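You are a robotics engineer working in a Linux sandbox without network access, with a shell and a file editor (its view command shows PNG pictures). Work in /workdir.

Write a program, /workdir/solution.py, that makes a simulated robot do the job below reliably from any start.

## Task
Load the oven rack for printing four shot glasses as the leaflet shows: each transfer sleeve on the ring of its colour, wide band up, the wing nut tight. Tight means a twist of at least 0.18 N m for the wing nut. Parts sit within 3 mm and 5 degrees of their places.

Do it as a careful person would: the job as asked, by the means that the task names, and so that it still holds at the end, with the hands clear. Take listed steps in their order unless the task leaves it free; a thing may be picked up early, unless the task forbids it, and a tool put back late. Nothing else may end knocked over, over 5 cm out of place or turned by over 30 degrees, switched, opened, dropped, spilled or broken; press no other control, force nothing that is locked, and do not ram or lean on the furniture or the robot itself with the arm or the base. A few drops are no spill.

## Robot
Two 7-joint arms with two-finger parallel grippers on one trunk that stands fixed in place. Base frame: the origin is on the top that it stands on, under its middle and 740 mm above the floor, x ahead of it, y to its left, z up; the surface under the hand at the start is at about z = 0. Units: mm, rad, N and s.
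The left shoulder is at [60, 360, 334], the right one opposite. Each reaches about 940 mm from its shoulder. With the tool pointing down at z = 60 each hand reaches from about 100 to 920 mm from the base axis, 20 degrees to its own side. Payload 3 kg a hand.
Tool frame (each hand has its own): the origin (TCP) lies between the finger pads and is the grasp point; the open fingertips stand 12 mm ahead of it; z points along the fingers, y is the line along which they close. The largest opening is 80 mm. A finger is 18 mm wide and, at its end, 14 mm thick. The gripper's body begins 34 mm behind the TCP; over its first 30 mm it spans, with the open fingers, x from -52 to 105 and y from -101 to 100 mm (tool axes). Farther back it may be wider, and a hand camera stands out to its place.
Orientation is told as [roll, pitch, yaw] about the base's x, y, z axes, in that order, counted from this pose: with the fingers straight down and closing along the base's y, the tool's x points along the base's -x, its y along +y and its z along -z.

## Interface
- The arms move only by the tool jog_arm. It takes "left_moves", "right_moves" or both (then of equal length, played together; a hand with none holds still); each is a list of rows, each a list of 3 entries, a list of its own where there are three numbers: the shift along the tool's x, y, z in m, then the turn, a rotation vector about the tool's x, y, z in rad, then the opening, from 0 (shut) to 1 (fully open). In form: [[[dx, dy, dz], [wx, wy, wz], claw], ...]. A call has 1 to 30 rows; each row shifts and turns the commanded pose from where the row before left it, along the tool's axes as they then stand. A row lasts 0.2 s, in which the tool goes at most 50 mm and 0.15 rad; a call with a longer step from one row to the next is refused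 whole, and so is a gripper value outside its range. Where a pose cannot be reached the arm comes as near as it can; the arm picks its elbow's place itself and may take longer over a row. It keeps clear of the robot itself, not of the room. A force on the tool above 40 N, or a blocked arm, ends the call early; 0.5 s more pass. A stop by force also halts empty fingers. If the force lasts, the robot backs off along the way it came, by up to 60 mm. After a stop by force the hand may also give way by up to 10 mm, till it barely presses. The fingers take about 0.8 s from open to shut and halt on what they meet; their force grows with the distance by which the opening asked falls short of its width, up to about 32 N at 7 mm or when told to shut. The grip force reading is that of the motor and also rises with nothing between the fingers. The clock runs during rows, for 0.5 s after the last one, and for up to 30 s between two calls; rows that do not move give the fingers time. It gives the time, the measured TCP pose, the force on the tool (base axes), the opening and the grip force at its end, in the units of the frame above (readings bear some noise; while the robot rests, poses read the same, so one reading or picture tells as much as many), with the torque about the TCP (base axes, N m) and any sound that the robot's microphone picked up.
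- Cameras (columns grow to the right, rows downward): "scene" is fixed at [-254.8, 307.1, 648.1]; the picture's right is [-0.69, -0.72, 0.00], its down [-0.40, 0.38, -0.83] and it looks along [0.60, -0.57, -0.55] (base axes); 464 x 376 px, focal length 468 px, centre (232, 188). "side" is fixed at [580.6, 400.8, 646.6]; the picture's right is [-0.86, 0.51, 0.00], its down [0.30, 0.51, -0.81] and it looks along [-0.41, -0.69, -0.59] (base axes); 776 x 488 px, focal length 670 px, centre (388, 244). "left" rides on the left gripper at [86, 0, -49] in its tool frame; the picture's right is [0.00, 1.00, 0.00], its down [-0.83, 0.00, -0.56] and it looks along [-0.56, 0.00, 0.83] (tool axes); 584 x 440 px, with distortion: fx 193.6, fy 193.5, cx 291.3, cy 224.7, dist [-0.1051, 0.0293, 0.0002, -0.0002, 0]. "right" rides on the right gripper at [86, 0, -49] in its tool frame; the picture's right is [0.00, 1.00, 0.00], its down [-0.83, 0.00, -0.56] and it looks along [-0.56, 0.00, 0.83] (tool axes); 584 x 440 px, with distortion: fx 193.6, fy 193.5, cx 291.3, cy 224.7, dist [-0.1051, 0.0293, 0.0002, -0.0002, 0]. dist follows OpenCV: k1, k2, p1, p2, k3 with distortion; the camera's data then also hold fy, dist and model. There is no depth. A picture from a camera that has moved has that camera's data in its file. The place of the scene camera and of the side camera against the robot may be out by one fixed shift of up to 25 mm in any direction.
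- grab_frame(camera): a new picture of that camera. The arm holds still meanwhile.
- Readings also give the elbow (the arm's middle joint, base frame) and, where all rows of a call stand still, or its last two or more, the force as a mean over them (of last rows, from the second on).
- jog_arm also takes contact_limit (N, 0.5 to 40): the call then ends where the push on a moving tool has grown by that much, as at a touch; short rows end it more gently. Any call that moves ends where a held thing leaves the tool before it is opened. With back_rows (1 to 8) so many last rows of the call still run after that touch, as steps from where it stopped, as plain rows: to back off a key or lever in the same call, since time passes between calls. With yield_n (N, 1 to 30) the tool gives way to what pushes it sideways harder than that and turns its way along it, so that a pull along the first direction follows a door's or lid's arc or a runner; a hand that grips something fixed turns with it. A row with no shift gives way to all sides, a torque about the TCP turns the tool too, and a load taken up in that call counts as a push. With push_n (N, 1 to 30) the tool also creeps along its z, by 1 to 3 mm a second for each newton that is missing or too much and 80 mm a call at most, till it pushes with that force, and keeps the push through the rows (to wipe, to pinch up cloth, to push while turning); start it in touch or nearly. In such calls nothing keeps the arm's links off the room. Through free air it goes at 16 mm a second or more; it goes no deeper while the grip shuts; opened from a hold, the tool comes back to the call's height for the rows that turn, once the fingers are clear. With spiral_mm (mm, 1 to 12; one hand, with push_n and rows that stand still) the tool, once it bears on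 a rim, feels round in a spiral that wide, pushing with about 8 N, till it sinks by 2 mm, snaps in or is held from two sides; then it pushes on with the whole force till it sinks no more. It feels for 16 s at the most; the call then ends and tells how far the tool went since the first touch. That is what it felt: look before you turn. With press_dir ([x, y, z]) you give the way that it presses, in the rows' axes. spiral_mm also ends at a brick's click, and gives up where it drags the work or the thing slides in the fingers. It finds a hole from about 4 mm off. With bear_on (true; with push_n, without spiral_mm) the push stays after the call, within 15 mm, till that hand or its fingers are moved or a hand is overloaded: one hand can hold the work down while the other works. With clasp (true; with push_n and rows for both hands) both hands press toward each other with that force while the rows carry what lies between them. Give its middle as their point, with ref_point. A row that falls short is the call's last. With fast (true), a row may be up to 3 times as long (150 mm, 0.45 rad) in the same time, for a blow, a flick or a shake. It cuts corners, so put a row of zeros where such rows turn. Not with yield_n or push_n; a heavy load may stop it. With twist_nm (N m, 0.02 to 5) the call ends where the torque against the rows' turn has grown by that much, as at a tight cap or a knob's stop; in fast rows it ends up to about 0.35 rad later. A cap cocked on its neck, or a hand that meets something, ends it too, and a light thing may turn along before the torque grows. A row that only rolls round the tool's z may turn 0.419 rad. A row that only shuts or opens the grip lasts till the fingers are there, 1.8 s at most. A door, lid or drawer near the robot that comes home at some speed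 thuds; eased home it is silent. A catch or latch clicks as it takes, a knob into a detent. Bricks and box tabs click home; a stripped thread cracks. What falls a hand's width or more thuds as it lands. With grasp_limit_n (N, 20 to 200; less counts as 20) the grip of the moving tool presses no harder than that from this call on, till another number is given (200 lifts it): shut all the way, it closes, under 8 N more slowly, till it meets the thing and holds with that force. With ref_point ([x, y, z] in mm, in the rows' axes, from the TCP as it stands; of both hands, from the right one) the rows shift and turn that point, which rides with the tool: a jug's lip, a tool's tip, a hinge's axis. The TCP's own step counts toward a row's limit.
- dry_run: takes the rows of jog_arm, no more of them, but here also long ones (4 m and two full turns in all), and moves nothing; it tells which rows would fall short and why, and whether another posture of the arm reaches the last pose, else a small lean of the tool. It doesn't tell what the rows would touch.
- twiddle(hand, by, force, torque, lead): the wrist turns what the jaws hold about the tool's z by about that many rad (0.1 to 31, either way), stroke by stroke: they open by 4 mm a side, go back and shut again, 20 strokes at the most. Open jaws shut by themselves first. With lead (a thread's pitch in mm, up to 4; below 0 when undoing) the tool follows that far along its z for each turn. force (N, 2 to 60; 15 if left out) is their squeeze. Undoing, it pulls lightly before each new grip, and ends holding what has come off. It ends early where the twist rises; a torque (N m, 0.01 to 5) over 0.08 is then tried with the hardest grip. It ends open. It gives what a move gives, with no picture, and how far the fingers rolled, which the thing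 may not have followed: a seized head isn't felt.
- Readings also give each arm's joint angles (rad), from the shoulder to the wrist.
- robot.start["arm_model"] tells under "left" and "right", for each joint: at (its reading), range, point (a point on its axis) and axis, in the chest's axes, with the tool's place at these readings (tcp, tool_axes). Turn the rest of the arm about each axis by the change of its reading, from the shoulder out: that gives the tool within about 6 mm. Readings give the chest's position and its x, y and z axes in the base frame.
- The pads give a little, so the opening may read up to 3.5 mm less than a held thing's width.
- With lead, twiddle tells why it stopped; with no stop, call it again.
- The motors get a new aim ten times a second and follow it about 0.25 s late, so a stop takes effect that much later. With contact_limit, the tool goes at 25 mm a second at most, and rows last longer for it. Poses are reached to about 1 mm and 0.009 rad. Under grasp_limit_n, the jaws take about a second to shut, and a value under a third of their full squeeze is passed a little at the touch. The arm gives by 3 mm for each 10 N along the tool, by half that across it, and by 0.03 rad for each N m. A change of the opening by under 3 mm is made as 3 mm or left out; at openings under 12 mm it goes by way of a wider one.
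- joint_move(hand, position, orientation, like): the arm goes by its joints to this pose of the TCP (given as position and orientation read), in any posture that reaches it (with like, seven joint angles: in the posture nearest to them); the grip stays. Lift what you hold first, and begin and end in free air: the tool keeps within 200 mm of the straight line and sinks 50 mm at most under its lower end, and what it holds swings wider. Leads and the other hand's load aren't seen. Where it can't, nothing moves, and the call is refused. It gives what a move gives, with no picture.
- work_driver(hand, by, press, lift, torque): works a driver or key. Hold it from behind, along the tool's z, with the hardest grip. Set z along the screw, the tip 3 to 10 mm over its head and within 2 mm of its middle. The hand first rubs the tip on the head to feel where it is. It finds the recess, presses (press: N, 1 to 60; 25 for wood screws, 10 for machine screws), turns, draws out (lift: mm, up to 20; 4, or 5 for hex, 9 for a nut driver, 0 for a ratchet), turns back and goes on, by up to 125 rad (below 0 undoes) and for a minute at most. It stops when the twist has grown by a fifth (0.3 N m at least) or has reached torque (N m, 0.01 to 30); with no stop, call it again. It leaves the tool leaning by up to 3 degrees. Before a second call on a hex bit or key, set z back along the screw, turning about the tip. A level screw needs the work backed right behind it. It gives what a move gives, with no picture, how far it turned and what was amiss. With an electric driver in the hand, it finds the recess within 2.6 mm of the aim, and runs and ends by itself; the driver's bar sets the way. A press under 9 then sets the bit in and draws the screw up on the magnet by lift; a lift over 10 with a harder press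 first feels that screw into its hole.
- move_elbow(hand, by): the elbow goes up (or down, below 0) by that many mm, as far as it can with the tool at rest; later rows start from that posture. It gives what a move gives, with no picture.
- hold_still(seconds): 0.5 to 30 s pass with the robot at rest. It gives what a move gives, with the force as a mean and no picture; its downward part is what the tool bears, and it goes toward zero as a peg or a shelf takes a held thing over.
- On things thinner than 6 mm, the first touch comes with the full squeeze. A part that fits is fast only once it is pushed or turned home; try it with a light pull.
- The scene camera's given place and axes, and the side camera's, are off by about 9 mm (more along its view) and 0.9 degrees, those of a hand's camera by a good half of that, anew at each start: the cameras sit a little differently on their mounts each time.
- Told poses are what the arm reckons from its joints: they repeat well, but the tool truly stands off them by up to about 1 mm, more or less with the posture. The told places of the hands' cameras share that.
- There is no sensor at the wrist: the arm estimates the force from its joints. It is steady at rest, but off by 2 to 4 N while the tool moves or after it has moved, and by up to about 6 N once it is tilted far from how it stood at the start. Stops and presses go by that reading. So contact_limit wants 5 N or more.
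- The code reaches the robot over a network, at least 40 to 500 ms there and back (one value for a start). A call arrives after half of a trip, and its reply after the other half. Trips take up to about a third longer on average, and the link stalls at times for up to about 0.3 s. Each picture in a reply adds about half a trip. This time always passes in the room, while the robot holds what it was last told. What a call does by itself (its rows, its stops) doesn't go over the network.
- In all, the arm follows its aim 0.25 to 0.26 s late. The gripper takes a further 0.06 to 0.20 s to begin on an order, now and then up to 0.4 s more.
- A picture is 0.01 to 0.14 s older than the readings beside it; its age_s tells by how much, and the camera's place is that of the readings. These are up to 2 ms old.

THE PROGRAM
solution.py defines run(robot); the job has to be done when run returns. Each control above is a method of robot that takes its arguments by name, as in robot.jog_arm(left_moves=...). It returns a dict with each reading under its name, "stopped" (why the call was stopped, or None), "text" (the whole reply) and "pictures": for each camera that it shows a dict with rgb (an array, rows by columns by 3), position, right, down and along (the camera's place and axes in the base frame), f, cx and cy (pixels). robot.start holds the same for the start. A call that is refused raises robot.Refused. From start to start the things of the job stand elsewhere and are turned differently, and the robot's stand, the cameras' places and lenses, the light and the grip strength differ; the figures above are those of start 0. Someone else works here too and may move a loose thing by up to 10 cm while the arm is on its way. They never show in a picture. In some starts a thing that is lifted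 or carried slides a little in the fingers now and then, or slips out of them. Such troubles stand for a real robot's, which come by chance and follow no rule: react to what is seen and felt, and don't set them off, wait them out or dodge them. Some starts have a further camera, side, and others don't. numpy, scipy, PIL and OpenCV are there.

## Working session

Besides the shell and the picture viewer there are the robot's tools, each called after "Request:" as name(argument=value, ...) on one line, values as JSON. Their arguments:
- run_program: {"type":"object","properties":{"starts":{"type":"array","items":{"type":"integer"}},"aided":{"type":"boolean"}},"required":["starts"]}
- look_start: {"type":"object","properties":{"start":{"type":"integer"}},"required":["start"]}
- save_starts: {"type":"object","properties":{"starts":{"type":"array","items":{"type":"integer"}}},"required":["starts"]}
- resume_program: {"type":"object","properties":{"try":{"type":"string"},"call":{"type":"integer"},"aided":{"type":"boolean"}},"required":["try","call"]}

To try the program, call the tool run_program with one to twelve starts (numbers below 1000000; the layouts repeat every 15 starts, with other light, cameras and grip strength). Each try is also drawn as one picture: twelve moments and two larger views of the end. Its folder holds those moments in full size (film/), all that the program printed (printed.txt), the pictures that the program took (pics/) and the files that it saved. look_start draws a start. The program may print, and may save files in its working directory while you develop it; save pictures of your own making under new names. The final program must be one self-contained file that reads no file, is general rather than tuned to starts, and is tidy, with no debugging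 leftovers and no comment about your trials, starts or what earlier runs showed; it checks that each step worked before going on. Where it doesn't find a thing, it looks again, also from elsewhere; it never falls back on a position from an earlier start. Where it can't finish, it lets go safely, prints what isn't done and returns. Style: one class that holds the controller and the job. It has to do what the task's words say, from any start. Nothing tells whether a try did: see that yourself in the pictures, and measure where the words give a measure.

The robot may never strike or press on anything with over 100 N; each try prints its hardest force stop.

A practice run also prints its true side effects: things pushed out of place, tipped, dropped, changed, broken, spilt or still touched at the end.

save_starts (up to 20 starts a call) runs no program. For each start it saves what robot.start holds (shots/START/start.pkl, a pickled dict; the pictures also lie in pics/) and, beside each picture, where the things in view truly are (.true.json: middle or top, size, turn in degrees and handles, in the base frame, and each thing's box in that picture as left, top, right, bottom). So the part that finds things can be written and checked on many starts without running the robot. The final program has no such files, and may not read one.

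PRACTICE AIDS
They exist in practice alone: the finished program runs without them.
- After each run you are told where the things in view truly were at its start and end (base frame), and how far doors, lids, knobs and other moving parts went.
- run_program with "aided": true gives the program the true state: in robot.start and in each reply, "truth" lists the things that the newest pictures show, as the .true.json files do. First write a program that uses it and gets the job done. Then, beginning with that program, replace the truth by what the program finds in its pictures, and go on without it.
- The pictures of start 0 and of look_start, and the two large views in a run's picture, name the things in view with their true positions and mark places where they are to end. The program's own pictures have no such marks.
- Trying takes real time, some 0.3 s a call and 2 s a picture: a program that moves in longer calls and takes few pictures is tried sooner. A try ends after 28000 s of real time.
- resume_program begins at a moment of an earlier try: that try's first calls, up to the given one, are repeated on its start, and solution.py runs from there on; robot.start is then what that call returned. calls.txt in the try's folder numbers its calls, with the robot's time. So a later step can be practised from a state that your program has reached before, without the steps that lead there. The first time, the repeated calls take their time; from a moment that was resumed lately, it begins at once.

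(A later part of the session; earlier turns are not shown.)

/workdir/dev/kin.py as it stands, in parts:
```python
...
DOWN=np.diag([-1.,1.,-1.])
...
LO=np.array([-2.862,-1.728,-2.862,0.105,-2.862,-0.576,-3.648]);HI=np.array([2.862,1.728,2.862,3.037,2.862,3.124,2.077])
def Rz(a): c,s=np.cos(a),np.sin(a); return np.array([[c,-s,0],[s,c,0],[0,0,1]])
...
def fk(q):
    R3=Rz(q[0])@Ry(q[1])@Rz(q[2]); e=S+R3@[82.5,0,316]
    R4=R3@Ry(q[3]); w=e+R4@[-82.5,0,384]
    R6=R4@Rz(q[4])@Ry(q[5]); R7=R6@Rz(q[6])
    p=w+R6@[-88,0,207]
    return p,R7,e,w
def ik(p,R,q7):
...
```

```bash
cd /workdir/dev; cat > reach.py <<'EOF'
from kin import *
def margin(q): return np.minimum(q-LO,HI-q).min()
for z in (15,60,80,120,160,200,240):
    print('z',z)
    for r in (110,130,150,180,210,240,270,300,330,380,430):
        p=np.array([60+r,-360,z]); best={}
        for phi in np.radians(np.arange(-180,180,2)):
            for q in ik(p,Rz(phi)@DOWN,0.):
                k='flip' if q[5]<0 else 'norm'
                if k not in best or margin(q)>best[k][0]: best[k]=(margin(q),np.degrees(phi),q,fk(q)[2])
        print('  r',r,' | '.join(f"{k} m={v[0]:.2f} phi={v[1]:.0f} q={np.round(v[2],2)} e={np.round(v[3])}" for k,v in best.items()))
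EOF
python3 reach.py
```

```text
z 15
  r 110 norm m=0.02 phi=-146 q=[ 0.46  0.29 -0.17  3.01  2.84  0.16  0.  ] e=[ 217. -298.  614.]
  r 130 norm m=0.07 phi=-144 q=[ 0.42  0.3  -0.15  2.97  2.79  0.12  0.  ] e=[ 220. -302.  613.]
  r 150 norm m=0.12 phi=-142 q=[ 0.36  0.3  -0.11  2.92  2.74  0.08  0.  ] e=[ 225. -307.  611.]
  r 180 norm m=0.20 phi=-138 q=[ 0.28  0.32 -0.04  2.84  2.65  0.02  0.  ] e=[ 232. -314.  608.]
  r 210 flip m=0.28 phi=-136 q=[ 0.16  0.35  0.06  2.76  2.59 -0.04  0.  ] e=[ 242. -326.  603.] | norm m=0.23 phi=-118 q=[ 0.3   0.33 -0.    2.81  2.36  0.    0.  ] e=[ 233. -306.  606.]
  r 240 flip m=0.35 phi=-132 q=[ 0.04  0.38  0.17  2.69  2.49 -0.1   0.  ] e=[ 252. -339.  597.] | norm m=0.22 phi=-94 q=[ 0.37  0.33 -0.03  2.82  1.99  0.01  0.  ] e=[ 229. -297.  606.]
  r 270 flip m=0.41 phi=-122 q=[-0.1   0.42  0.31  2.63  2.31 -0.17  0.  ] e=[ 261. -355.  591.] | norm m=0.23 phi=-76 q=[ 0.35  0.33 -0.02  2.81  1.66  0.01  0.  ] e=[ 230. -299.  606.]
  r 300 flip m=0.33 phi=-138 q=[-0.16  0.48  0.31  2.49  2.51 -0.24  0.  ] e=[ 276. -370.  579.] | norm m=0.25 phi=-64 q=[ 1.46  0.71 -1.02  2.78  1.67  0.59  0.  ] e=[ 157. -130.  545.]
  r 330 flip m=0.27 phi=-144 q=[-0.2   0.53  0.33  2.37  2.57 -0.31  0.  ] e=[ 288. -379.  567.] | norm m=0.32 phi=-60 q=[ 1.59  1.01 -1.14  2.72  1.7   0.89  0.  ] e=[130. -73. 473.]
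  r 380 flip m=0.17 phi=-152 q=[-0.22  0.62  0.32  2.18  2.66 -0.41  0.  ] e=[ 307. -388.  546.] | norm m=0.45 phi=-56 q=[ 1.18  0.68 -0.9   2.59  1.41  0.52  0.  ] e=[ 210. -164.  548.]
  r 430 flip m=0.07 phi=-160 q=[-0.19  0.71  0.27  1.98  2.77 -0.5   0.  ] e=[ 326. -388.  522.] | norm m=0.60 phi=-54 q=[ 1.29  0.95 -1.06  2.44  1.47  0.8   0.  ] e=[ 207. -110.  484.]
z 60
  r 110 
  r 130 flip m=0.03 phi=-150 q=[-0.16  0.07  0.36  3.01  2.82 -0.07  0.  ] e=[ 161. -347.  644.]
  r 150 flip m=0.08 phi=-148 q=[-0.19  0.1   0.39  2.96  2.78 -0.1   0.  ] e=[ 171. -350.  641.]
  r 180 flip m=0.16 phi=-144 q=[-0.26  0.15  0.45  2.88  2.7  -0.15  0.  ] e=[ 185. -356.  636.]
  r 210 flip m=0.24 phi=-140 q=[-0.34  0.2   0.52  2.8   2.61 -0.2   0.  ] e=[ 199. -365.  629.]
  r 240 flip m=0.32 phi=-136 q=[-0.42  0.26  0.6   2.71  2.53 -0.25  0.  ] e=[ 214. -377.  622.] | norm m=0.01 phi=-56 q=[ 2.02  0.85 -1.38  3.03  1.66  0.84  0.  ] e=[  26. -101.  530.]
  r 270 flip m=0.27 phi=-142 q=[-0.39  0.32  0.54  2.61  2.58 -0.3   0.  ] e=[ 229. -383.  612.] | norm m=0.09 phi=-56 q=[ 1.93  0.99 -1.36  2.95  1.66  0.96  0.  ] e=[ 39. -75. 492.]
  r 300 flip m=0.22 phi=-146 q=[-0.37  0.37  0.5   2.5   2.62 -0.35  0.  ] e=[ 244. -389.  602.] | norm m=0.18 phi=-56 q=[ 1.84  1.05 -1.35  2.86  1.63  1.01  0.  ] e=[ 62. -65. 474.]
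  r 330 flip m=0.17 phi=-150 q=[-0.34  0.42  0.46  2.39  2.66 -0.4   0.  ] e=[ 258. -392.  591.] | norm m=0.25 phi=-54 q=[ 1.84  1.44 -1.35  2.78  1.74  1.37  0.  ] e=[ 53. -34. 356.]
  r 380 flip m=0.09 phi=-158 q=[-0.27  0.51  0.36  2.2   2.76 -0.48  0.  ] e=[ 282. -391.  572.] | norm m=0.41 phi=-54 q=[ 1.57  0.98 -1.29  2.63  1.48  0.92  0.  ] e=[139. -85. 492.]
  r 430 flip m=0.01 phi=-164 q=[-0.21  0.61  0.28  2.    2.84 -0.57  0.  ] e=[ 305. -388.  548.] | norm m=0.55 phi=-52 q=[ 1.46  1.06 -1.27  2.48  1.45  0.99  0.  ] e=[170. -83. 468.]
z 80
  r 110 
  r 130 flip m=0.01 phi=-152 q=[-2.07  0.06  2.25  3.02  2.83 -0.17  0.  ] e=[ 131. -363.  653.]
  r 150 flip m=0.07 phi=-150 q=[-1.45  0.06  1.63  2.97  2.79 -0.19  0.  ] e=[ 144. -366.  650.]
  r 180 flip m=0.15 phi=-146 q=[-0.91  0.11  1.09  2.89  2.71 -0.23  0.  ] e=[ 161. -372.  644.]
  r 210 flip m=0.23 phi=-142 q=[-0.75  0.16  0.92  2.8   2.63 -0.27  0.  ] e=[ 179. -380.  638.]
  r 240 flip m=0.26 phi=-142 q=[-0.65  0.22  0.81  2.71  2.61 -0.32  0.  ] e=[ 196. -388.  630.]
  r 270 flip m=0.22 phi=-146 q=[-0.54  0.27  0.68  2.61  2.64 -0.36  0.  ] e=[ 213. -391.  621.] | norm m=0.06 phi=-52 q=[ 2.07  1.41 -1.39  2.98  1.72  1.39  0.  ] e=[-19. -45. 370.]
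  r 300 flip m=0.17 phi=-150 q=[-0.46  0.32  0.58  2.5   2.68 -0.4   0.  ] e=[ 229. -393.  612.] | norm m=0.15 phi=-54 q=[ 1.92  1.21 -1.43  2.88  1.61  1.19  0.  ] e=[ 33. -50. 435.]
  r 330 flip m=0.13 phi=-154 q=[-0.39  0.38  0.49  2.4   2.73 -0.44  0.  ] e=[ 245. -394.  601.] | norm m=0.24 phi=-54 q=[ 1.84  1.33 -1.42  2.79  1.63  1.29  0.  ] e=[ 56. -40. 398.]
  r 380 flip m=0.06 phi=-160 q=[-0.3   0.47  0.38  2.21  2.8  -0.52  0.  ] e=[ 271. -392.  582.] | norm m=0.39 phi=-52 q=[ 1.61  0.92 -1.36  2.65  1.4   0.91  0.  ] e=[130. -95. 512.]
  r 430 norm m=0.54 phi=-50 q=[ 1.47  0.95 -1.31  2.5   1.35  0.94  0.  ] e=[166. -99. 499.]
z 120
  r 110 
  r 130 flip m=0.00 phi=-154 q=[-2.57  0.26  2.74  3.04  2.85 -0.36  0.  ] e=[  71. -392.  659.]
  r 150 flip m=0.06 phi=-150 q=[-2.37  0.23  2.54  2.98  2.78 -0.37  0.  ] e=[  89. -396.  657.]
  r 180 flip m=0.14 phi=-146 q=[-2.01  0.2   2.19  2.9   2.71 -0.39  0.  ] e=[ 114. -403.  653.]
  r 210 flip m=0.16 phi=-146 q=[-1.64  0.19  1.8   2.81  2.68 -0.42  0.  ] e=[ 137. -405.  648.]
  r 240 flip m=0.14 phi=-150 q=[-1.26  0.18  1.4   2.71  2.72 -0.44  0.  ] e=[ 159. -402.  642.]
  r 270 flip m=0.11 phi=-152 q=[-0.96  0.21  1.08  2.61  2.73 -0.47  0.  ] e=[ 179. -403.  635.] | norm m=0.03 phi=-50 q=[ 2.12  1.2  -1.63  3.    1.46  1.21  0.  ] e=[-23. -67. 453.]
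  r 300 flip m=0.08 phi=-156 q=[-0.7   0.24  0.81  2.5   2.77 -0.5   0.  ] e=[ 198. -399.  627.] | norm m=0.13 phi=-52 q=[ 1.99  1.36 -1.57  2.91  1.52  1.37  0.  ] e=[  9. -44. 400.]
  r 330 flip m=0.04 phi=-160 q=[-0.52  0.29  0.6   2.39  2.82 -0.53  0.  ] e=[ 217. -395.  618.] | norm m=0.22 phi=-52 q=[ 1.89  1.22 -1.57  2.82  1.45  1.24  0.  ] e=[ 46. -53. 444.]
  r 380 norm m=0.38 phi=-52 q=[ 1.73  1.26 -1.54  2.66  1.45  1.28  0.  ] e=[ 93. -49. 429.]
  r 430 norm m=0.53 phi=-50 q=[ 1.58  1.15 -1.49  2.51  1.38  1.19  0.  ] e=[139. -67. 455.]
z 160
  r 110 
  r 130 flip m=0.01 phi=-154 q=[-2.61  0.44  2.79  3.03  2.85 -0.55  0.  ] e=[  17. -418.  653.]
  r 150 flip m=0.03 phi=-152 q=[-2.51  0.39  2.68  2.97  2.81 -0.55  0.  ] e=[  40. -420.  654.]
  r 180 flip m=0.04 phi=-154 q=[-2.4   0.3   2.55  2.88  2.81 -0.54  0.  ] e=[  70. -413.  656.]
  r 210 flip m=0.03 phi=-156 q=[-2.22  0.23  2.35  2.78  2.82 -0.54  0.  ] e=[  97. -409.  655.]
  r 240 flip m=0.02 phi=-158 q=[-1.92  0.18  2.03  2.69  2.83 -0.56  0.  ] e=[ 122. -405.  651.]
  r 270 flip m=0.00 phi=-160 q=[-1.49  0.16  1.59  2.59  2.85 -0.57  0.  ] e=[ 146. -402.  646.] | norm m=0.04 phi=-50 q=[ 2.12  1.49 -1.74  2.99  1.39  1.51  0.  ] e=[-36. -50. 375.]
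  r 300 norm m=0.14 phi=-52 q=[ 1.99  1.55 -1.7   2.9   1.44  1.58  0.  ] e=[  5. -39. 351.]
  r 330 norm m=0.23 phi=-52 q=[ 1.9   1.44 -1.7   2.81  1.41  1.49  0.  ] e=[ 35. -38. 385.]
  r 380 norm m=0.37 phi=-50 q=[ 1.77  1.21 -1.66  2.67  1.32  1.29  0.  ] e=[ 81. -57. 454.]
  r 430 norm m=0.52 phi=-48 q=[ 1.63  1.11 -1.6   2.52  1.27  1.22  0.  ] e=[126. -73. 475.]
z 200
  r 110 
  r 130 
  r 150 
  r 180 
  r 210 
  r 240 
  r 270 norm m=0.07 phi=-50 q=[ 2.1   1.54 -1.9   2.97  1.24  1.59  0.  ] e=[-33. -49. 372.]
  r 300 norm m=0.16 phi=-52 q=[ 1.98  1.56 -1.85  2.87  1.3   1.63  0.  ] e=[  8. -39. 361.]
  r 330 norm m=0.24 phi=-50 q=[ 1.93  1.35 -1.85  2.8   1.24  1.45  0.  ] e=[ 27. -48. 425.]
  r 380 norm m=0.39 phi=-50 q=[ 1.78  1.31 -1.78  2.65  1.26  1.44  0.  ] e=[ 76. -49. 432.]
  r 430 norm m=0.53 phi=-46 q=[ 1.67  1.09 -1.71  2.5   1.16  1.27  0.  ] e=[113. -79. 491.]
z 240
  r 110 
  r 130 
  r 150 
  r 180 
  r 210 
  r 240 norm m=0.04 phi=-50 q=[ 2.14  1.66 -2.09  3.    1.07  1.73  0.  ] e=[-52. -53. 347.]
  r 270 norm m=0.12 phi=-50 q=[ 2.07  1.54 -2.05  2.92  1.1   1.65  0.  ] e=[-27. -49. 380.]
  r 300 norm m=0.20 phi=-50 q=[ 2.    1.46 -2.01  2.84  1.12  1.59  0.  ] e=[  0. -47. 404.]
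  r 330 norm m=0.28 phi=-50 q=[ 1.91  1.4  -1.96  2.76  1.14  1.55  0.  ] e=[ 29. -46. 419.]
  r 380 norm m=0.42 phi=-48 q=[ 1.81  1.25 -1.9   2.62  1.13  1.45  0.  ] e=[ 68. -58. 459.]
  r 430 norm m=0.56 phi=-46 q=[ 1.68  1.16 -1.82  2.47  1.12  1.39  0.  ] e=[108. -72. 480.]
```

```bash
cd /workdir; cat > dev/base.py <<'EOF'
import numpy as np, pickle, time
from scipy.spatial.transform import Rotation as Rot
np.set_printoptions(precision=3,suppress=True,linewidth=200)
DOWN=np.diag([-1.,1.,-1.])
def Rz(a): c,s=np.cos(a),np.sin(a); return np.array([[c,-s,0],[s,c,0],[0,0,1]])
def Ry(a): c,s=np.cos(a),np.sin(a); return np.array([[c,0,s],[0,1,0],[-s,0,c]])
def Rx(a): c,s=np.cos(a),np.sin(a); return np.array([[1,0,0],[0,c,-s],[0,s,c]])
def rpy2R(r): return Rot.from_euler('xyz',r).as_matrix()@DOWN
def R2rpy(R): return Rot.from_matrix(R@DOWN).as_euler('xyz').tolist()
class B:
    def __init__(s,robot):
        s.r=robot; s.st=robot.start; s.claw={'left':1.,'right':1.}; s.log=[]
    def pose(s,h): return np.array(s.st[h+'_position']),rpy2R(s.st[h+'_orientation'])
    def rows(s,h,p,R,step=40,rot=.12,frm=None):
        p0,R0=frm or s.pose(h); p=np.array(p,float); w=Rot.from_matrix(R0.T@R).as_rotvec()
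        n=int(max(1,np.ceil(np.linalg.norm(p-p0)/step),np.ceil(np.linalg.norm(w)/rot)))
        out=[];Rc=R0
        for i in range(n):
            out.append([(Rc.T@(p-p0)/n/1000).tolist(),(w/n).tolist(),s.claw[h]]); Rc=Rc@Rot.from_rotvec(w/n).as_matrix()
        return out
    def show(s,h,tag=''):
        st=s.st
        print(tag,'t',st['t'],h,st[h+'_position'],st[h+'_orientation'],'q',st[h+'_joint angles'],'F',st[h+'_force'],'T',st[h+'_wrist_torque'],'w',st[h+'_width'],st[h+'_finger_force'],'stop',st['stopped'],list(st.get('pictures',{})))
    def move(s,h,p,R,step=40,rot=.12,**k):
        rows=s.rows(h,p,R,step,rot)
        for i in range(0,len(rows),30):
            t=time.time()
            s.st=s.r.jog_arm(**{h+'_moves':rows[i:i+30]},**k); s.show(h,'move %s (%.1fs)'%(np.round(p),time.time()-t))
            if s.st['stopped']: break
    def grip(s,h,mm,**k):
        s.claw[h]=mm/80; s.st=s.r.jog_arm(**{h+'_moves':[[[0,0,0],[0,0,0],mm/80]]},**k); s.show(h,'grip')
    def jm(s,h,p,R,like=None):
        try:
            k={} if like is None else {'like':[float(x) for x in like]}
            s.st=s.r.joint_move(hand=h,position=[float(x) for x in p],orientation=R2rpy(R),**k); s.show(h,'jm %s'%np.round(p)); return True
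        except s.r.Refused as e: print('refused',e); return False
    def snap(s,c,tag=''):
        r=s.r.grab_frame(camera=c); s.log.append((tag,c,r['pictures'][c],{k:v for k,v in s.st.items() if k not in('pictures',)},r.get('truth'))); return r
    def save(s): pickle.dump(s.log,open('log.pkl','wb'))
EOF
cat dev/base.py > solution.py; cat >> solution.py <<'EOF'
def run(robot):
    b=B(robot)
    print([a for a in dir(robot) if not a.startswith('_')])
    b.move('right',[400,-400,330],DOWN); print(b.st['text']); print(b.st.keys())
    r=b.snap('right'); print(r['text'],r.keys())
    d=robot.dry_run(right_moves=b.rows('right',[230,-300,200],DOWN)); print(d)
    d=robot.dry_run(right_moves=b.rows('right',[330,-300,200],DOWN)); print(d)
    b.move('left',[560,100,380],DOWN)
    # leaflet
    b.move('right',[520,-330,330],Ry(-.45)@DOWN); b.snap('right','leaf')
    b.move('right',[520,-330,230],Ry(-.45)@DOWN); b.snap('right','leaf')
    b.move('right',[520,-200,230],Ry(-.45)@DOWN); b.snap('right','leaf')
    b.move('right',[400,-300,230],DOWN); b.snap('right','a')
    b.move('right',[400,-300,200],Ry(.5)@DOWN); b.snap('right','a')
    b.move('right',[400,-300,140],Ry(.5)@DOWN); b.snap('right','a')
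    b.move('right',[400,-300,150],Ry(.9)@DOWN); b.snap('right','a')
    b.move('right',[400,-300,300],DOWN)
    b.move('left',[400,-20,300],Rz(-np.pi/2)@Ry(-.9)@DOWN); b.snap('left','hand')
    b.move('right',[400,-300,300],Rz(-np.pi/2)@DOWN); b.snap('left','hand'); b.snap('scene'); b.snap('side')
    b.save()
EOF
```

```text
(no output)
```

Request:
run_program(starts=[0], aided=true)

```text
start 0: the program ran to its end; ended at 22 s after 26 calls; force stops 0; side effects: none; picture: runs/003_start0/film.png
truly, at the start (base frame, mm): oven rack middle [234.0, -286.0, 59.0], turned -90.0 degrees; white shot glass middle [179.0, -428.0, 40.0], turned -70.0 degrees; sunrise transfer sleeve middle [370.0, -455.0, 37.0], turned -89.0 degrees; silicone wrap middle [223.0, -147.0, 32.0], turned -76.0 degrees; white shot glass middle [292.0, -414.0, 40.0], turned -76.0 degrees; flower transfer sleeve middle [160.0, -494.0, 37.0], turned -84.0 degrees; silicone wrap middle [106.0, -93.0, 32.0], turned -85.0 degrees; white shot glass middle [446.0, -367.0, 40.0], turned -96.0 degrees; mountain transfer sleeve middle [464.0, -524.0, 37.0], turned -86.0 degrees; silicone wrap middle [299.0, -148.0, 32.0], turned -80.0 degrees; white shot glass middle [371.0, -392.0, 40.0], turned -81.0 degrees; wave transfer sleeve middle [302.0, -522.0, 37.0], turned -15.0 degrees; silicone wrap middle [275.0, -54.0, 32.0], turned -96.0 degrees; hold-down cross middle [456.0, -108.0, 8.0], turned -102.0 degrees; wing nut middle [369.0, -242.0, 11.0], turned -18.0 degrees; shipping label middle [412.0, 35.0, 75.0], turned -90.0 degrees
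truly, at the end (base frame, mm): oven rack middle [234.0, -286.0, 59.0], turned -90.0 degrees; white shot glass middle [179.0, -428.0, 40.0], turned -70.0 degrees; sunrise transfer sleeve middle [370.0, -455.0, 37.0], turned -89.0 degrees; silicone wrap middle [223.0, -147.0, 32.0], turned -76.0 degrees; white shot glass middle [292.0, -414.0, 40.0], turned -76.0 degrees; flower transfer sleeve middle [160.0, -494.0, 37.0], turned -84.0 degrees; silicone wrap middle [106.0, -93.0, 32.0], turned -85.0 degrees; white shot glass middle [446.0, -367.0, 40.0], turned -96.0 degrees; mountain transfer sleeve middle [464.0, -524.0, 37.0], turned -86.0 degrees; silicone wrap middle [299.0, -148.0, 32.0], turned -80.0 degrees; white shot glass middle [371.0, -392.0, 40.0], turned -81.0 degrees; wave transfer sleeve middle [302.0, -522.0, 37.0], turned -15.0 degrees; silicone wrap middle [275.0, -54.0, 32.0], turned -96.0 degrees; hold-down cross middle [456.0, -108.0, 8.0], turned -102.0 degrees; wing nut middle [369.0, -242.0, 11.0], turned -18.0 degrees; shipping label middle [412.0, 35.0, 75.0], turned -90.0 degrees
], 'size': [42.0, 18.0, 22.0], 'yaw': -18.0, 'tilt': 0, 'foot_top_z': [0.0, 22.0]}, {'name': 'shipping label', 'centre': [412.0, 35.0, 75.0], 'size': [76.0, 114.0, 0.0], 'yaw': -90.0, 'tilt': 0, 'foot_top_z': [75.0, 76.0]}], 'pictures': {}}
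move [560 100 380] (0.4s) t 2.6 left [559.9, 100.0, 380.1] [-0.002, -0.002, 0.0] q [0.421, 0.014, 0.059, 1.925, 0.0, 1.199, 0.478] F [0.9, -2.2, 0.2] T [0.3, -0.03, -0.02] w 79.9 0.1 stop None []
move [ 520 -330  330] (0.4s) t 4.0 right [519.9, -330.3, 330.8] [-0.005, -0.447, -0.002] q [-0.175, -0.45, 0.26, 2.681, 0.157, 0.456, -0.037] F [-0.6, -0.3, 1.6] T [-0.13, 0.19, 0.1] w 79.9 0.0 stop None []
move [ 520 -330  230] (0.4s) t 5.3 right [520.4, -329.3, 229.7] [0.004, -0.455, 0.003] q [-0.188, -0.202, 0.295, 2.782, 0.14, 0.101, -0.026] F [-0.4, -1.3, -0.4] T [0.0, 0.08, 0.22] w 79.9 0.0 stop None []
move [ 520 -200  230] (0.4s) t 6.7 right [520.2, -200.3, 230.4] [0.001, -0.447, -0.007] q [-0.442, -0.183, 0.796, 2.681, -0.168, 0.173, 0.538] F [0.1, -0.5, 1.4] T [0.14, 0.16, 0.14] w 79.9 0.1 stop None []
move [ 400 -300  230] (0.4s) t 8.2 right [400.5, -300.5, 229.0] [0.007, -0.007, 0.007] q [-0.143, -0.499, 0.347, 2.838, 0.241, 0.784, -0.014] F [1.5, 0.4, -0.3] T [-0.05, 0.27, 0.26] w 79.9 0.0 stop None []
move [ 400 -300  200] (0.5s) t 9.9 right [399.5, -300.0, 200.2] [-0.011, 0.508, -0.005] q [-0.218, -0.105, 0.361, 2.515, 0.098, 1.234, 0.077] F [0.9, 1.8, 0.1] T [-0.23, 0.07, 0.06] w 79.9 0.0 stop None []
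move [ 400 -300  140] (0.4s) t 11.0 right [400.7, -300.1, 140.9] [0.003, 0.501, 0.002] q [-0.216, 0.038, 0.356, 2.548, 0.066, 1.054, 0.094] F [0.4, 1.6, -0.5] T [-0.28, -0.03, 0.34] w 79.9 0.0 stop None []
move [ 400 -300  150] (0.5s) t 12.4 right [400.7, -300.4, 149.4] [-0.002, 0.896, 0.0] q [-0.211, 0.286, 0.332, 2.267, 0.026, 1.491, 0.138] F [-0.8, 3.3, -0.8] T [-0.26, -0.04, 0.24] w 79.9 0.0 stop None []
move [ 400 -300  300] (0.6s) t 14.7 right [399.2, -300.5, 300.1] [0.002, -0.002, -0.004] q [-0.164, -0.642, 0.33, 2.733, 0.229, 1.033, -0.012] F [1.7, 0.1, -0.5] T [0.08, 0.32, 0.12] w 79.9 0.0 stop None []
move [400 -20 300] (0.9s) t 18.3 left [400.0, -19.9, 299.7] [0.009, -0.904, -1.576] q [0.949, -0.208, -0.194, 2.534, 1.408, 0.579, -1.986] F [0.6, -0.7, -2.1] T [-0.16, -0.1, -0.06] w 79.9 0.2 stop None []
move [ 400 -300  300] (0.9s) t 21.9 right [400.6, -299.3, 299.6] [0.002, 0.004, -1.576] q [-0.482, -0.737, 0.63, 2.714, 0.463, 1.103, 1.37] F [-0.2, 0.2, 0.2] T [0.02, -0.01, 0.05] w 79.9 0.1 stop None []
```

```bash
cd /workdir/runs/003_start0; ls . pics film; cut -c1-700 printed.txt | head -50; cat calls.txt | cut -c1-200
```

```text
.:
calls.txt
film
film.png
log.pkl
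pics
printed.txt
solution.py

film:
00_0s.png
01_0s.png
02_5s.png
03_5s.png
04_11s.png
05_11s.png
06_18s.png
07_18s.png
08_22s.png
09_22s.png
10_22s.png
11_22s.png

pics:
000_left.json
000_left.png
000_right.json
000_right.png
000_scene.json
000_scene.png
000_side.json
000_side.png
002_right.json
002_right.png
007_right.json
007_right.png
010_right.json
010_right.png
012_right.json
012_right.png
014_right.json
014_right.png
016_right.json
016_right.png
019_right.json
019_right.png
021_right.json
021_right.png
025_left.json
025_left.png
027_left.json
027_left.png
028_scene.json
028_scene.png
029_side.json
029_side.png
['Refused', 'start']
move [ 400 -400  330] (0.3s) t 1.0 right [399.7, -399.5, 329.6] [-0.002, 0.003, 0.0] q [-0.241, -0.654, 0.117, 2.684, 0.077, 1.112, -0.182] F [0.7, 0.4, 0.1] T [-0.17, 0.12, -0.01] w 79.9 0.0 stop None []
t: 1.0
left_position: [609.7, -4.1, 295.2]
left_orientation: [0.0, 0.0, 0.0]
left_force: [0.4, 0.0, 0.1]
left_wrist_torque: [-0.03, 0.08, 0.0]
left_width: 79.9
left_finger_force: 0.1
left_joint angles: [0.504, 0.37, 0.094, 1.663, -0.038, 1.112, 0.607]
left_elbow: [223.0, 260.9, 599.0]
right_position: [399.7, -399.5, 329.6]
right_orientation: [-0.002, 0.003, 0.0]
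right_force: [0.7, 0.4, 0.1]
right_wrist_torque: [-0.17, 0.12, -0.01]
right_width: 79.9
right_finger_force: 0.0
right_joint angles: [-0.241, -0.654, 0.117, 2.684, 0.077, 1.112, -0.182]
right_elbow: [-61.0, -320.0, 635.1]
right joints allow a turn about the tool's z of: [3.142, -4.538]
chest position: [-0.1, -0.0, 334.0]
chest axes: [[1.0, 0.0, 0.0], [0.0, 1.0, 0.0], [0.0, 0.0, 1.0]]
dict_keys(['stopped', 'text', 't', 'left_position', 'left_orientation', 'left_force', 'left_wrist_torque', 'left_width', 'left_finger_force', 'left_joint angles', 'left_elbow', 'right_position', 'right_orientation', 'right_force', 'right_wrist_torque', 'right_width', 'right_finger_force', 'right_joint angles', 'right_elbow', "right joints allow a turn about the tool's z of", 'chest position', 'chest axes', 'truth', 'pictures'])
taken dict_keys(['stopped', 'text', 'taken', 'truth', 'pictures'])
{'stopped': None, 'text': "right hand would fall short: row 5, 6 (row 5: the arm would meet the robot's body; short by 39.0 mm and 0.0 rad; no clear posture reaches the last pose from here; it does with the tool turned by [0.192, -0.192, 0.0] rad about the base axes)", 'right hand would fall short': "row 5, 6 (row 5: the arm would meet the robot's body; short by 39.0 mm and 0.0 rad; no clear posture reaches the last pose from here; it does with the tool turned by [0.192, -0.192, 0.0] rad about the base axes)", 'truth': [{'name': 'oven rack', 'centre': [234.0, -286.0, 59.0], 'size': [170.0, 170.0, 118.0], 'yaw': -90.0, 'tilt': 0, 'foot_top_z': [0.0, 118.0]}, {'name': 'white shot glass', 'cent
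{'stopped': None, 'text': 'every row is in reach', 'every row is in reach': '', 'truth': [{'name': 'oven rack', 'centre': [234.0, -286.0, 59.0], 'size': [170.0, 170.0, 118.0], 'yaw': -90.0, 'tilt': 0, 'foot_top_z': [0.0, 118.0]}, {'name': 'white shot glass', 'centre': [179.0, -428.0, 40.0], 'size': [38.0, 38.0, 80.0], 'yaw': -70.0, 'tilt': 0, 'foot_top_z': [0.0, 80.0]}, {'name': 'sunrise transfer sleeve', 'centre': [370.0, -455.0, 37.0], 'size': [42.0, 42.0, 74.0], 'yaw': -89.0, 'tilt': 0, 'foot_top_z': [0.0, 74.0]}, {'name': 'silicone wrap', 'centre': [223.0, -147.0, 32.0], 'size': [52.0, 51.0, 64.0], 'yaw': -76.0, 'tilt': 0, 'foot_top_z': [0.0, 64.0]}, {'name': 'white shot glass', 'centre'
move [560 100 380] (0.4s) t 2.6 left [559.9, 100.0, 380.1] [-0.002, -0.002, 0.0] q [0.421, 0.014, 0.059, 1.925, 0.0, 1.199, 0.478] F [0.9, -2.2, 0.2] T [0.3, -0.03, -0.02] w 79.9 0.1 stop None []
move [ 520 -330  330] (0.4s) t 4.0 right [519.9, -330.3, 330.8] [-0.005, -0.447, -0.002] q [-0.175, -0.45, 0.26, 2.681, 0.157, 0.456, -0.037] F [-0.6, -0.3, 1.6] T [-0.13, 0.19, 0.1] w 79.9 0.0 stop None []
move [ 520 -330  230] (0.4s) t 5.3 right [520.4, -329.3, 229.7] [0.004, -0.455, 0.003] q [-0.188, -0.202, 0.295, 2.782, 0.14, 0.101, -0.026] F [-0.4, -1.3, -0.4] T [0.0, 0.08, 0.22] w 79.9 0.0 stop None []
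move [ 520 -200  230] (0.4s) t 6.7 right [520.2, -200.3, 230.4] [0.001, -0.447, -0.007] q [-0.442, -0.183, 0.796, 2.681, -0.168, 0.173, 0.538] F [0.1, -0.5, 1.4] T [0.14, 0.16, 0.14] w 79.9 0.1 stop None []
move [ 400 -300  230] (0.4s) t 8.2 right [400.5, -300.5, 229.0] [0.007, -0.007, 0.007] q [-0.143, -0.499, 0.347, 2.838, 0.241, 0.784, -0.014] F [1.5, 0.4, -0.3] T [-0.05, 0.27, 0.26] w 79.9 0.0 stop None []
move [ 400 -300  200] (0.5s) t 9.9 right [399.5, -300.0, 200.2] [-0.011, 0.508, -0.005] q [-0.218, -0.105, 0.361, 2.515, 0.098, 1.234, 0.077] F [0.9, 1.8, 0.1] T [-0.23, 0.07, 0.06] w 79.9 0.0 stop None []
move [ 400 -300  140] (0.4s) t 11.0 right [400.7, -300.1, 140.9] [0.003, 0.501, 0.002] q [-0.216, 0.038, 0.356, 2.548, 0.066, 1.054, 0.094] F [0.4, 1.6, -0.5] T [-0.28, -0.03, 0.34] w 79.9 0.0 stop None []
move [ 400 -300  150] (0.5s) t 12.4 right [400.7, -300.4, 149.4] [-0.002, 0.896, 0.0] q [-0.211, 0.286, 0.332, 2.267, 0.026, 1.491, 0.138] F [-0.8, 3.3, -0.8] T [-0.26, -0.04, 0.24] w 79.9 0.0 stop None []
move [ 400 -300  300] (0.6s) t 14.7 right [399.2, -300.5, 300.1] [0.002, -0.002, -0.004] q [-0.164, -0.642, 0.33, 2.733, 0.229, 1.033, -0.012] F [1.7, 0.1, -0.5] T [0.08, 0.32, 0.12] w 79.9 0.0 stop None []
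move [400 -20 300] (0.9s) t 18.3 left [400.0, -19.9, 299.7] [0.009, -0.904, -1.576] q [0.949, -0.208, -0.194, 2.534, 1.408, 0.579, -1.986] F [0.6, -0.7, -2.1] T [-0.16, -0.1, -0.06] w 79.9 0.2 stop None []
move [ 400 -300  300] (0.9s) t 21.9 right [400.6, -299.3, 299.6] [0.002, 0.004, -1.576] q [-0.482, -0.737, 0.63, 2.714, 0.463, 1.103, 1.37] F [-0.2, 0.2, 0.2] T [0.02, -0.01, 0.05] w 79.9 0.1 stop None []
1 1.0 s jog_arm
2 1.1 s grab_frame
3 1.2 s dry_run
4 1.2 s dry_run
5 2.6 s jog_arm
6 4.0 s jog_arm
7 4.0 s grab_frame
8 5.3 s jog_arm
9 5.3 s grab_frame
10 6.7 s jog_arm
11 6.8 s grab_frame
12 8.2 s jog_arm
13 8.3 s grab_frame
14 9.9 s jog_arm
15 9.9 s grab_frame
16 11.0 s jog_arm
17 11.0 s grab_frame
18 12.4 s jog_arm
19 12.5 s grab_frame
20 14.7 s jog_arm
21 18.3 s jog_arm
22 18.3 s grab_frame
23 21.9 s jog_arm
24 21.9 s grab_frame
25 22.0 s grab_frame
26 22.1 s grab_frame
```

View /workdir/runs/003_start0/film.png

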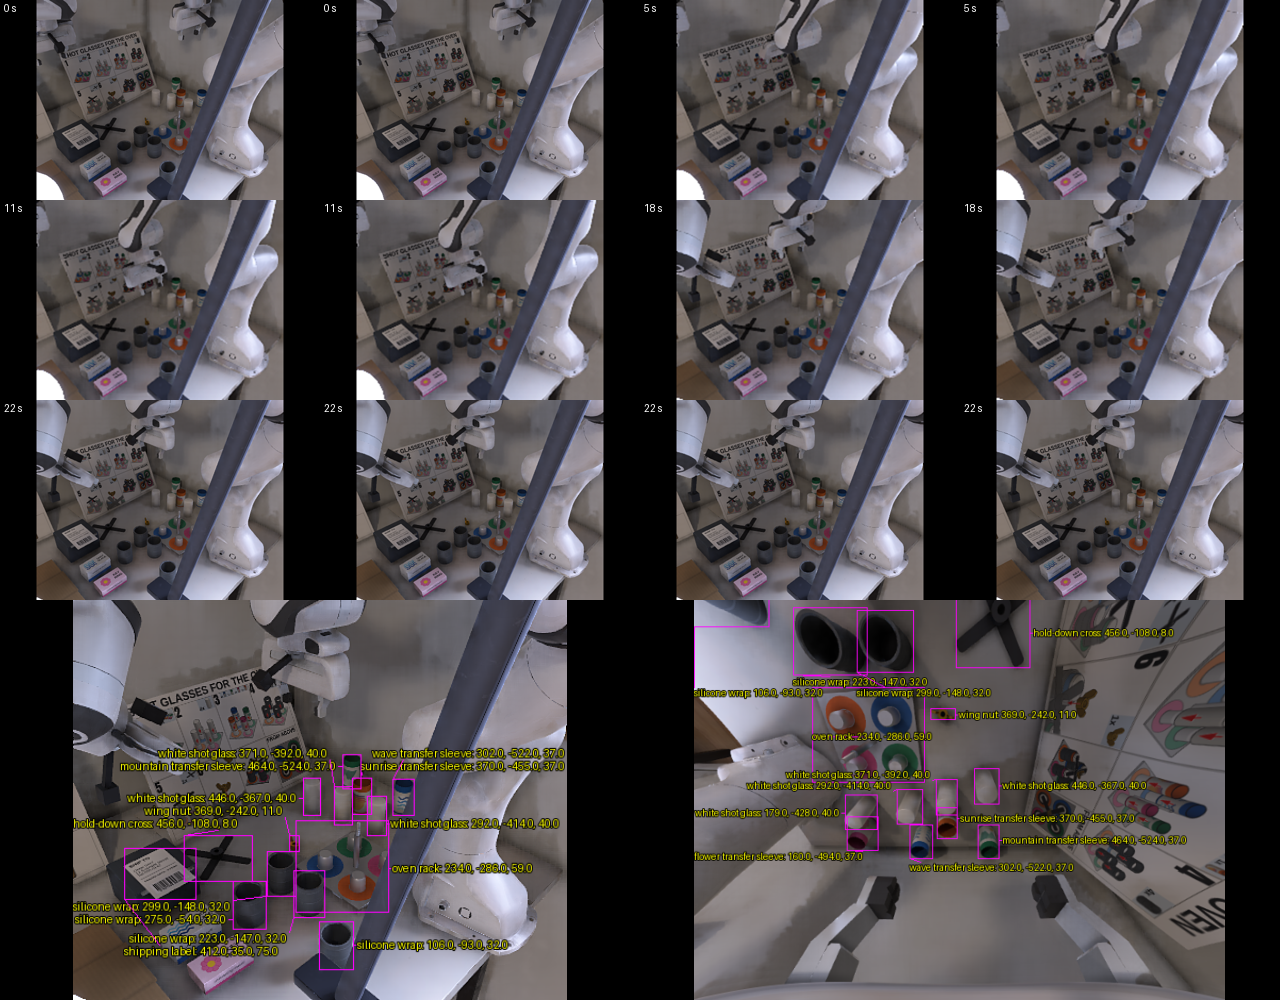

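```bash
cd /workdir; cat > dev/mont.py <<'EOF'
import sys,numpy as np
from PIL import Image,ImageDraw
def mont(files,out,cols=2,scale=1.,gain=1.,rot=0,crop=None):
    ims=[]
    for f in files:
        im=Image.open(f).convert('RGB') if isinstance(f,str) else Image.fromarray(f)
        if crop: im=im.crop(crop)
        if rot: im=im.rotate(rot)
        if gain!=1: im=Image.fromarray((255*(np.asarray(im)/255.)**(1/gain)).astype('uint8'))
        im=im.resize((int(im.width*scale),int(im.height*scale)),Image.LANCZOS)
        if isinstance(f,str): ImageDraw.Draw(im).text((3,3),f.split('/')[-1],fill=(255,255,0))
        ims.append(im)
    W=max(i.width for i in ims);H=max(i.height for i in ims)
    m=Image.new('RGB',(W*cols,H*((len(ims)+cols-1)//cols)))
    for i,im in enumerate(ims): m.paste(im,((i%cols)*W,(i//cols)*H))
    m.save(out)
if __name__=='__main__':
    import argparse
    a=argparse.ArgumentParser(); a.add_argument('f',nargs='+'); a.add_argument('-o',default='/workdir/tmp/m.png'); a.add_argument('-c',type=int,default=2); a.add_argument('-s',type=float,default=1); a.add_argument('-g',type=float,default=1); a.add_argument('-r',type=int,default=0); a.add_argument('-x',type=int,nargs=4)
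    a=a.parse_args(); mont(a.f,a.o,a.c,a.s,a.g,a.r,a.x)
EOF
cd runs/003_start0/pics; python3 /workdir/dev/mont.py 007_right.png 010_right.png 012_right.png 014_right.png -s 1.6 -g 1.4 -r 180 -o /workdir/tmp/a.png;  python3 /workdir/dev/mont.py 016_right.png 019_right.png 021_right.png 025_left.png 027_left.png 029_side.png -s 1.3 -g 1.4 -o /workdir/tmp/b.png
```

```text
(no output)
```

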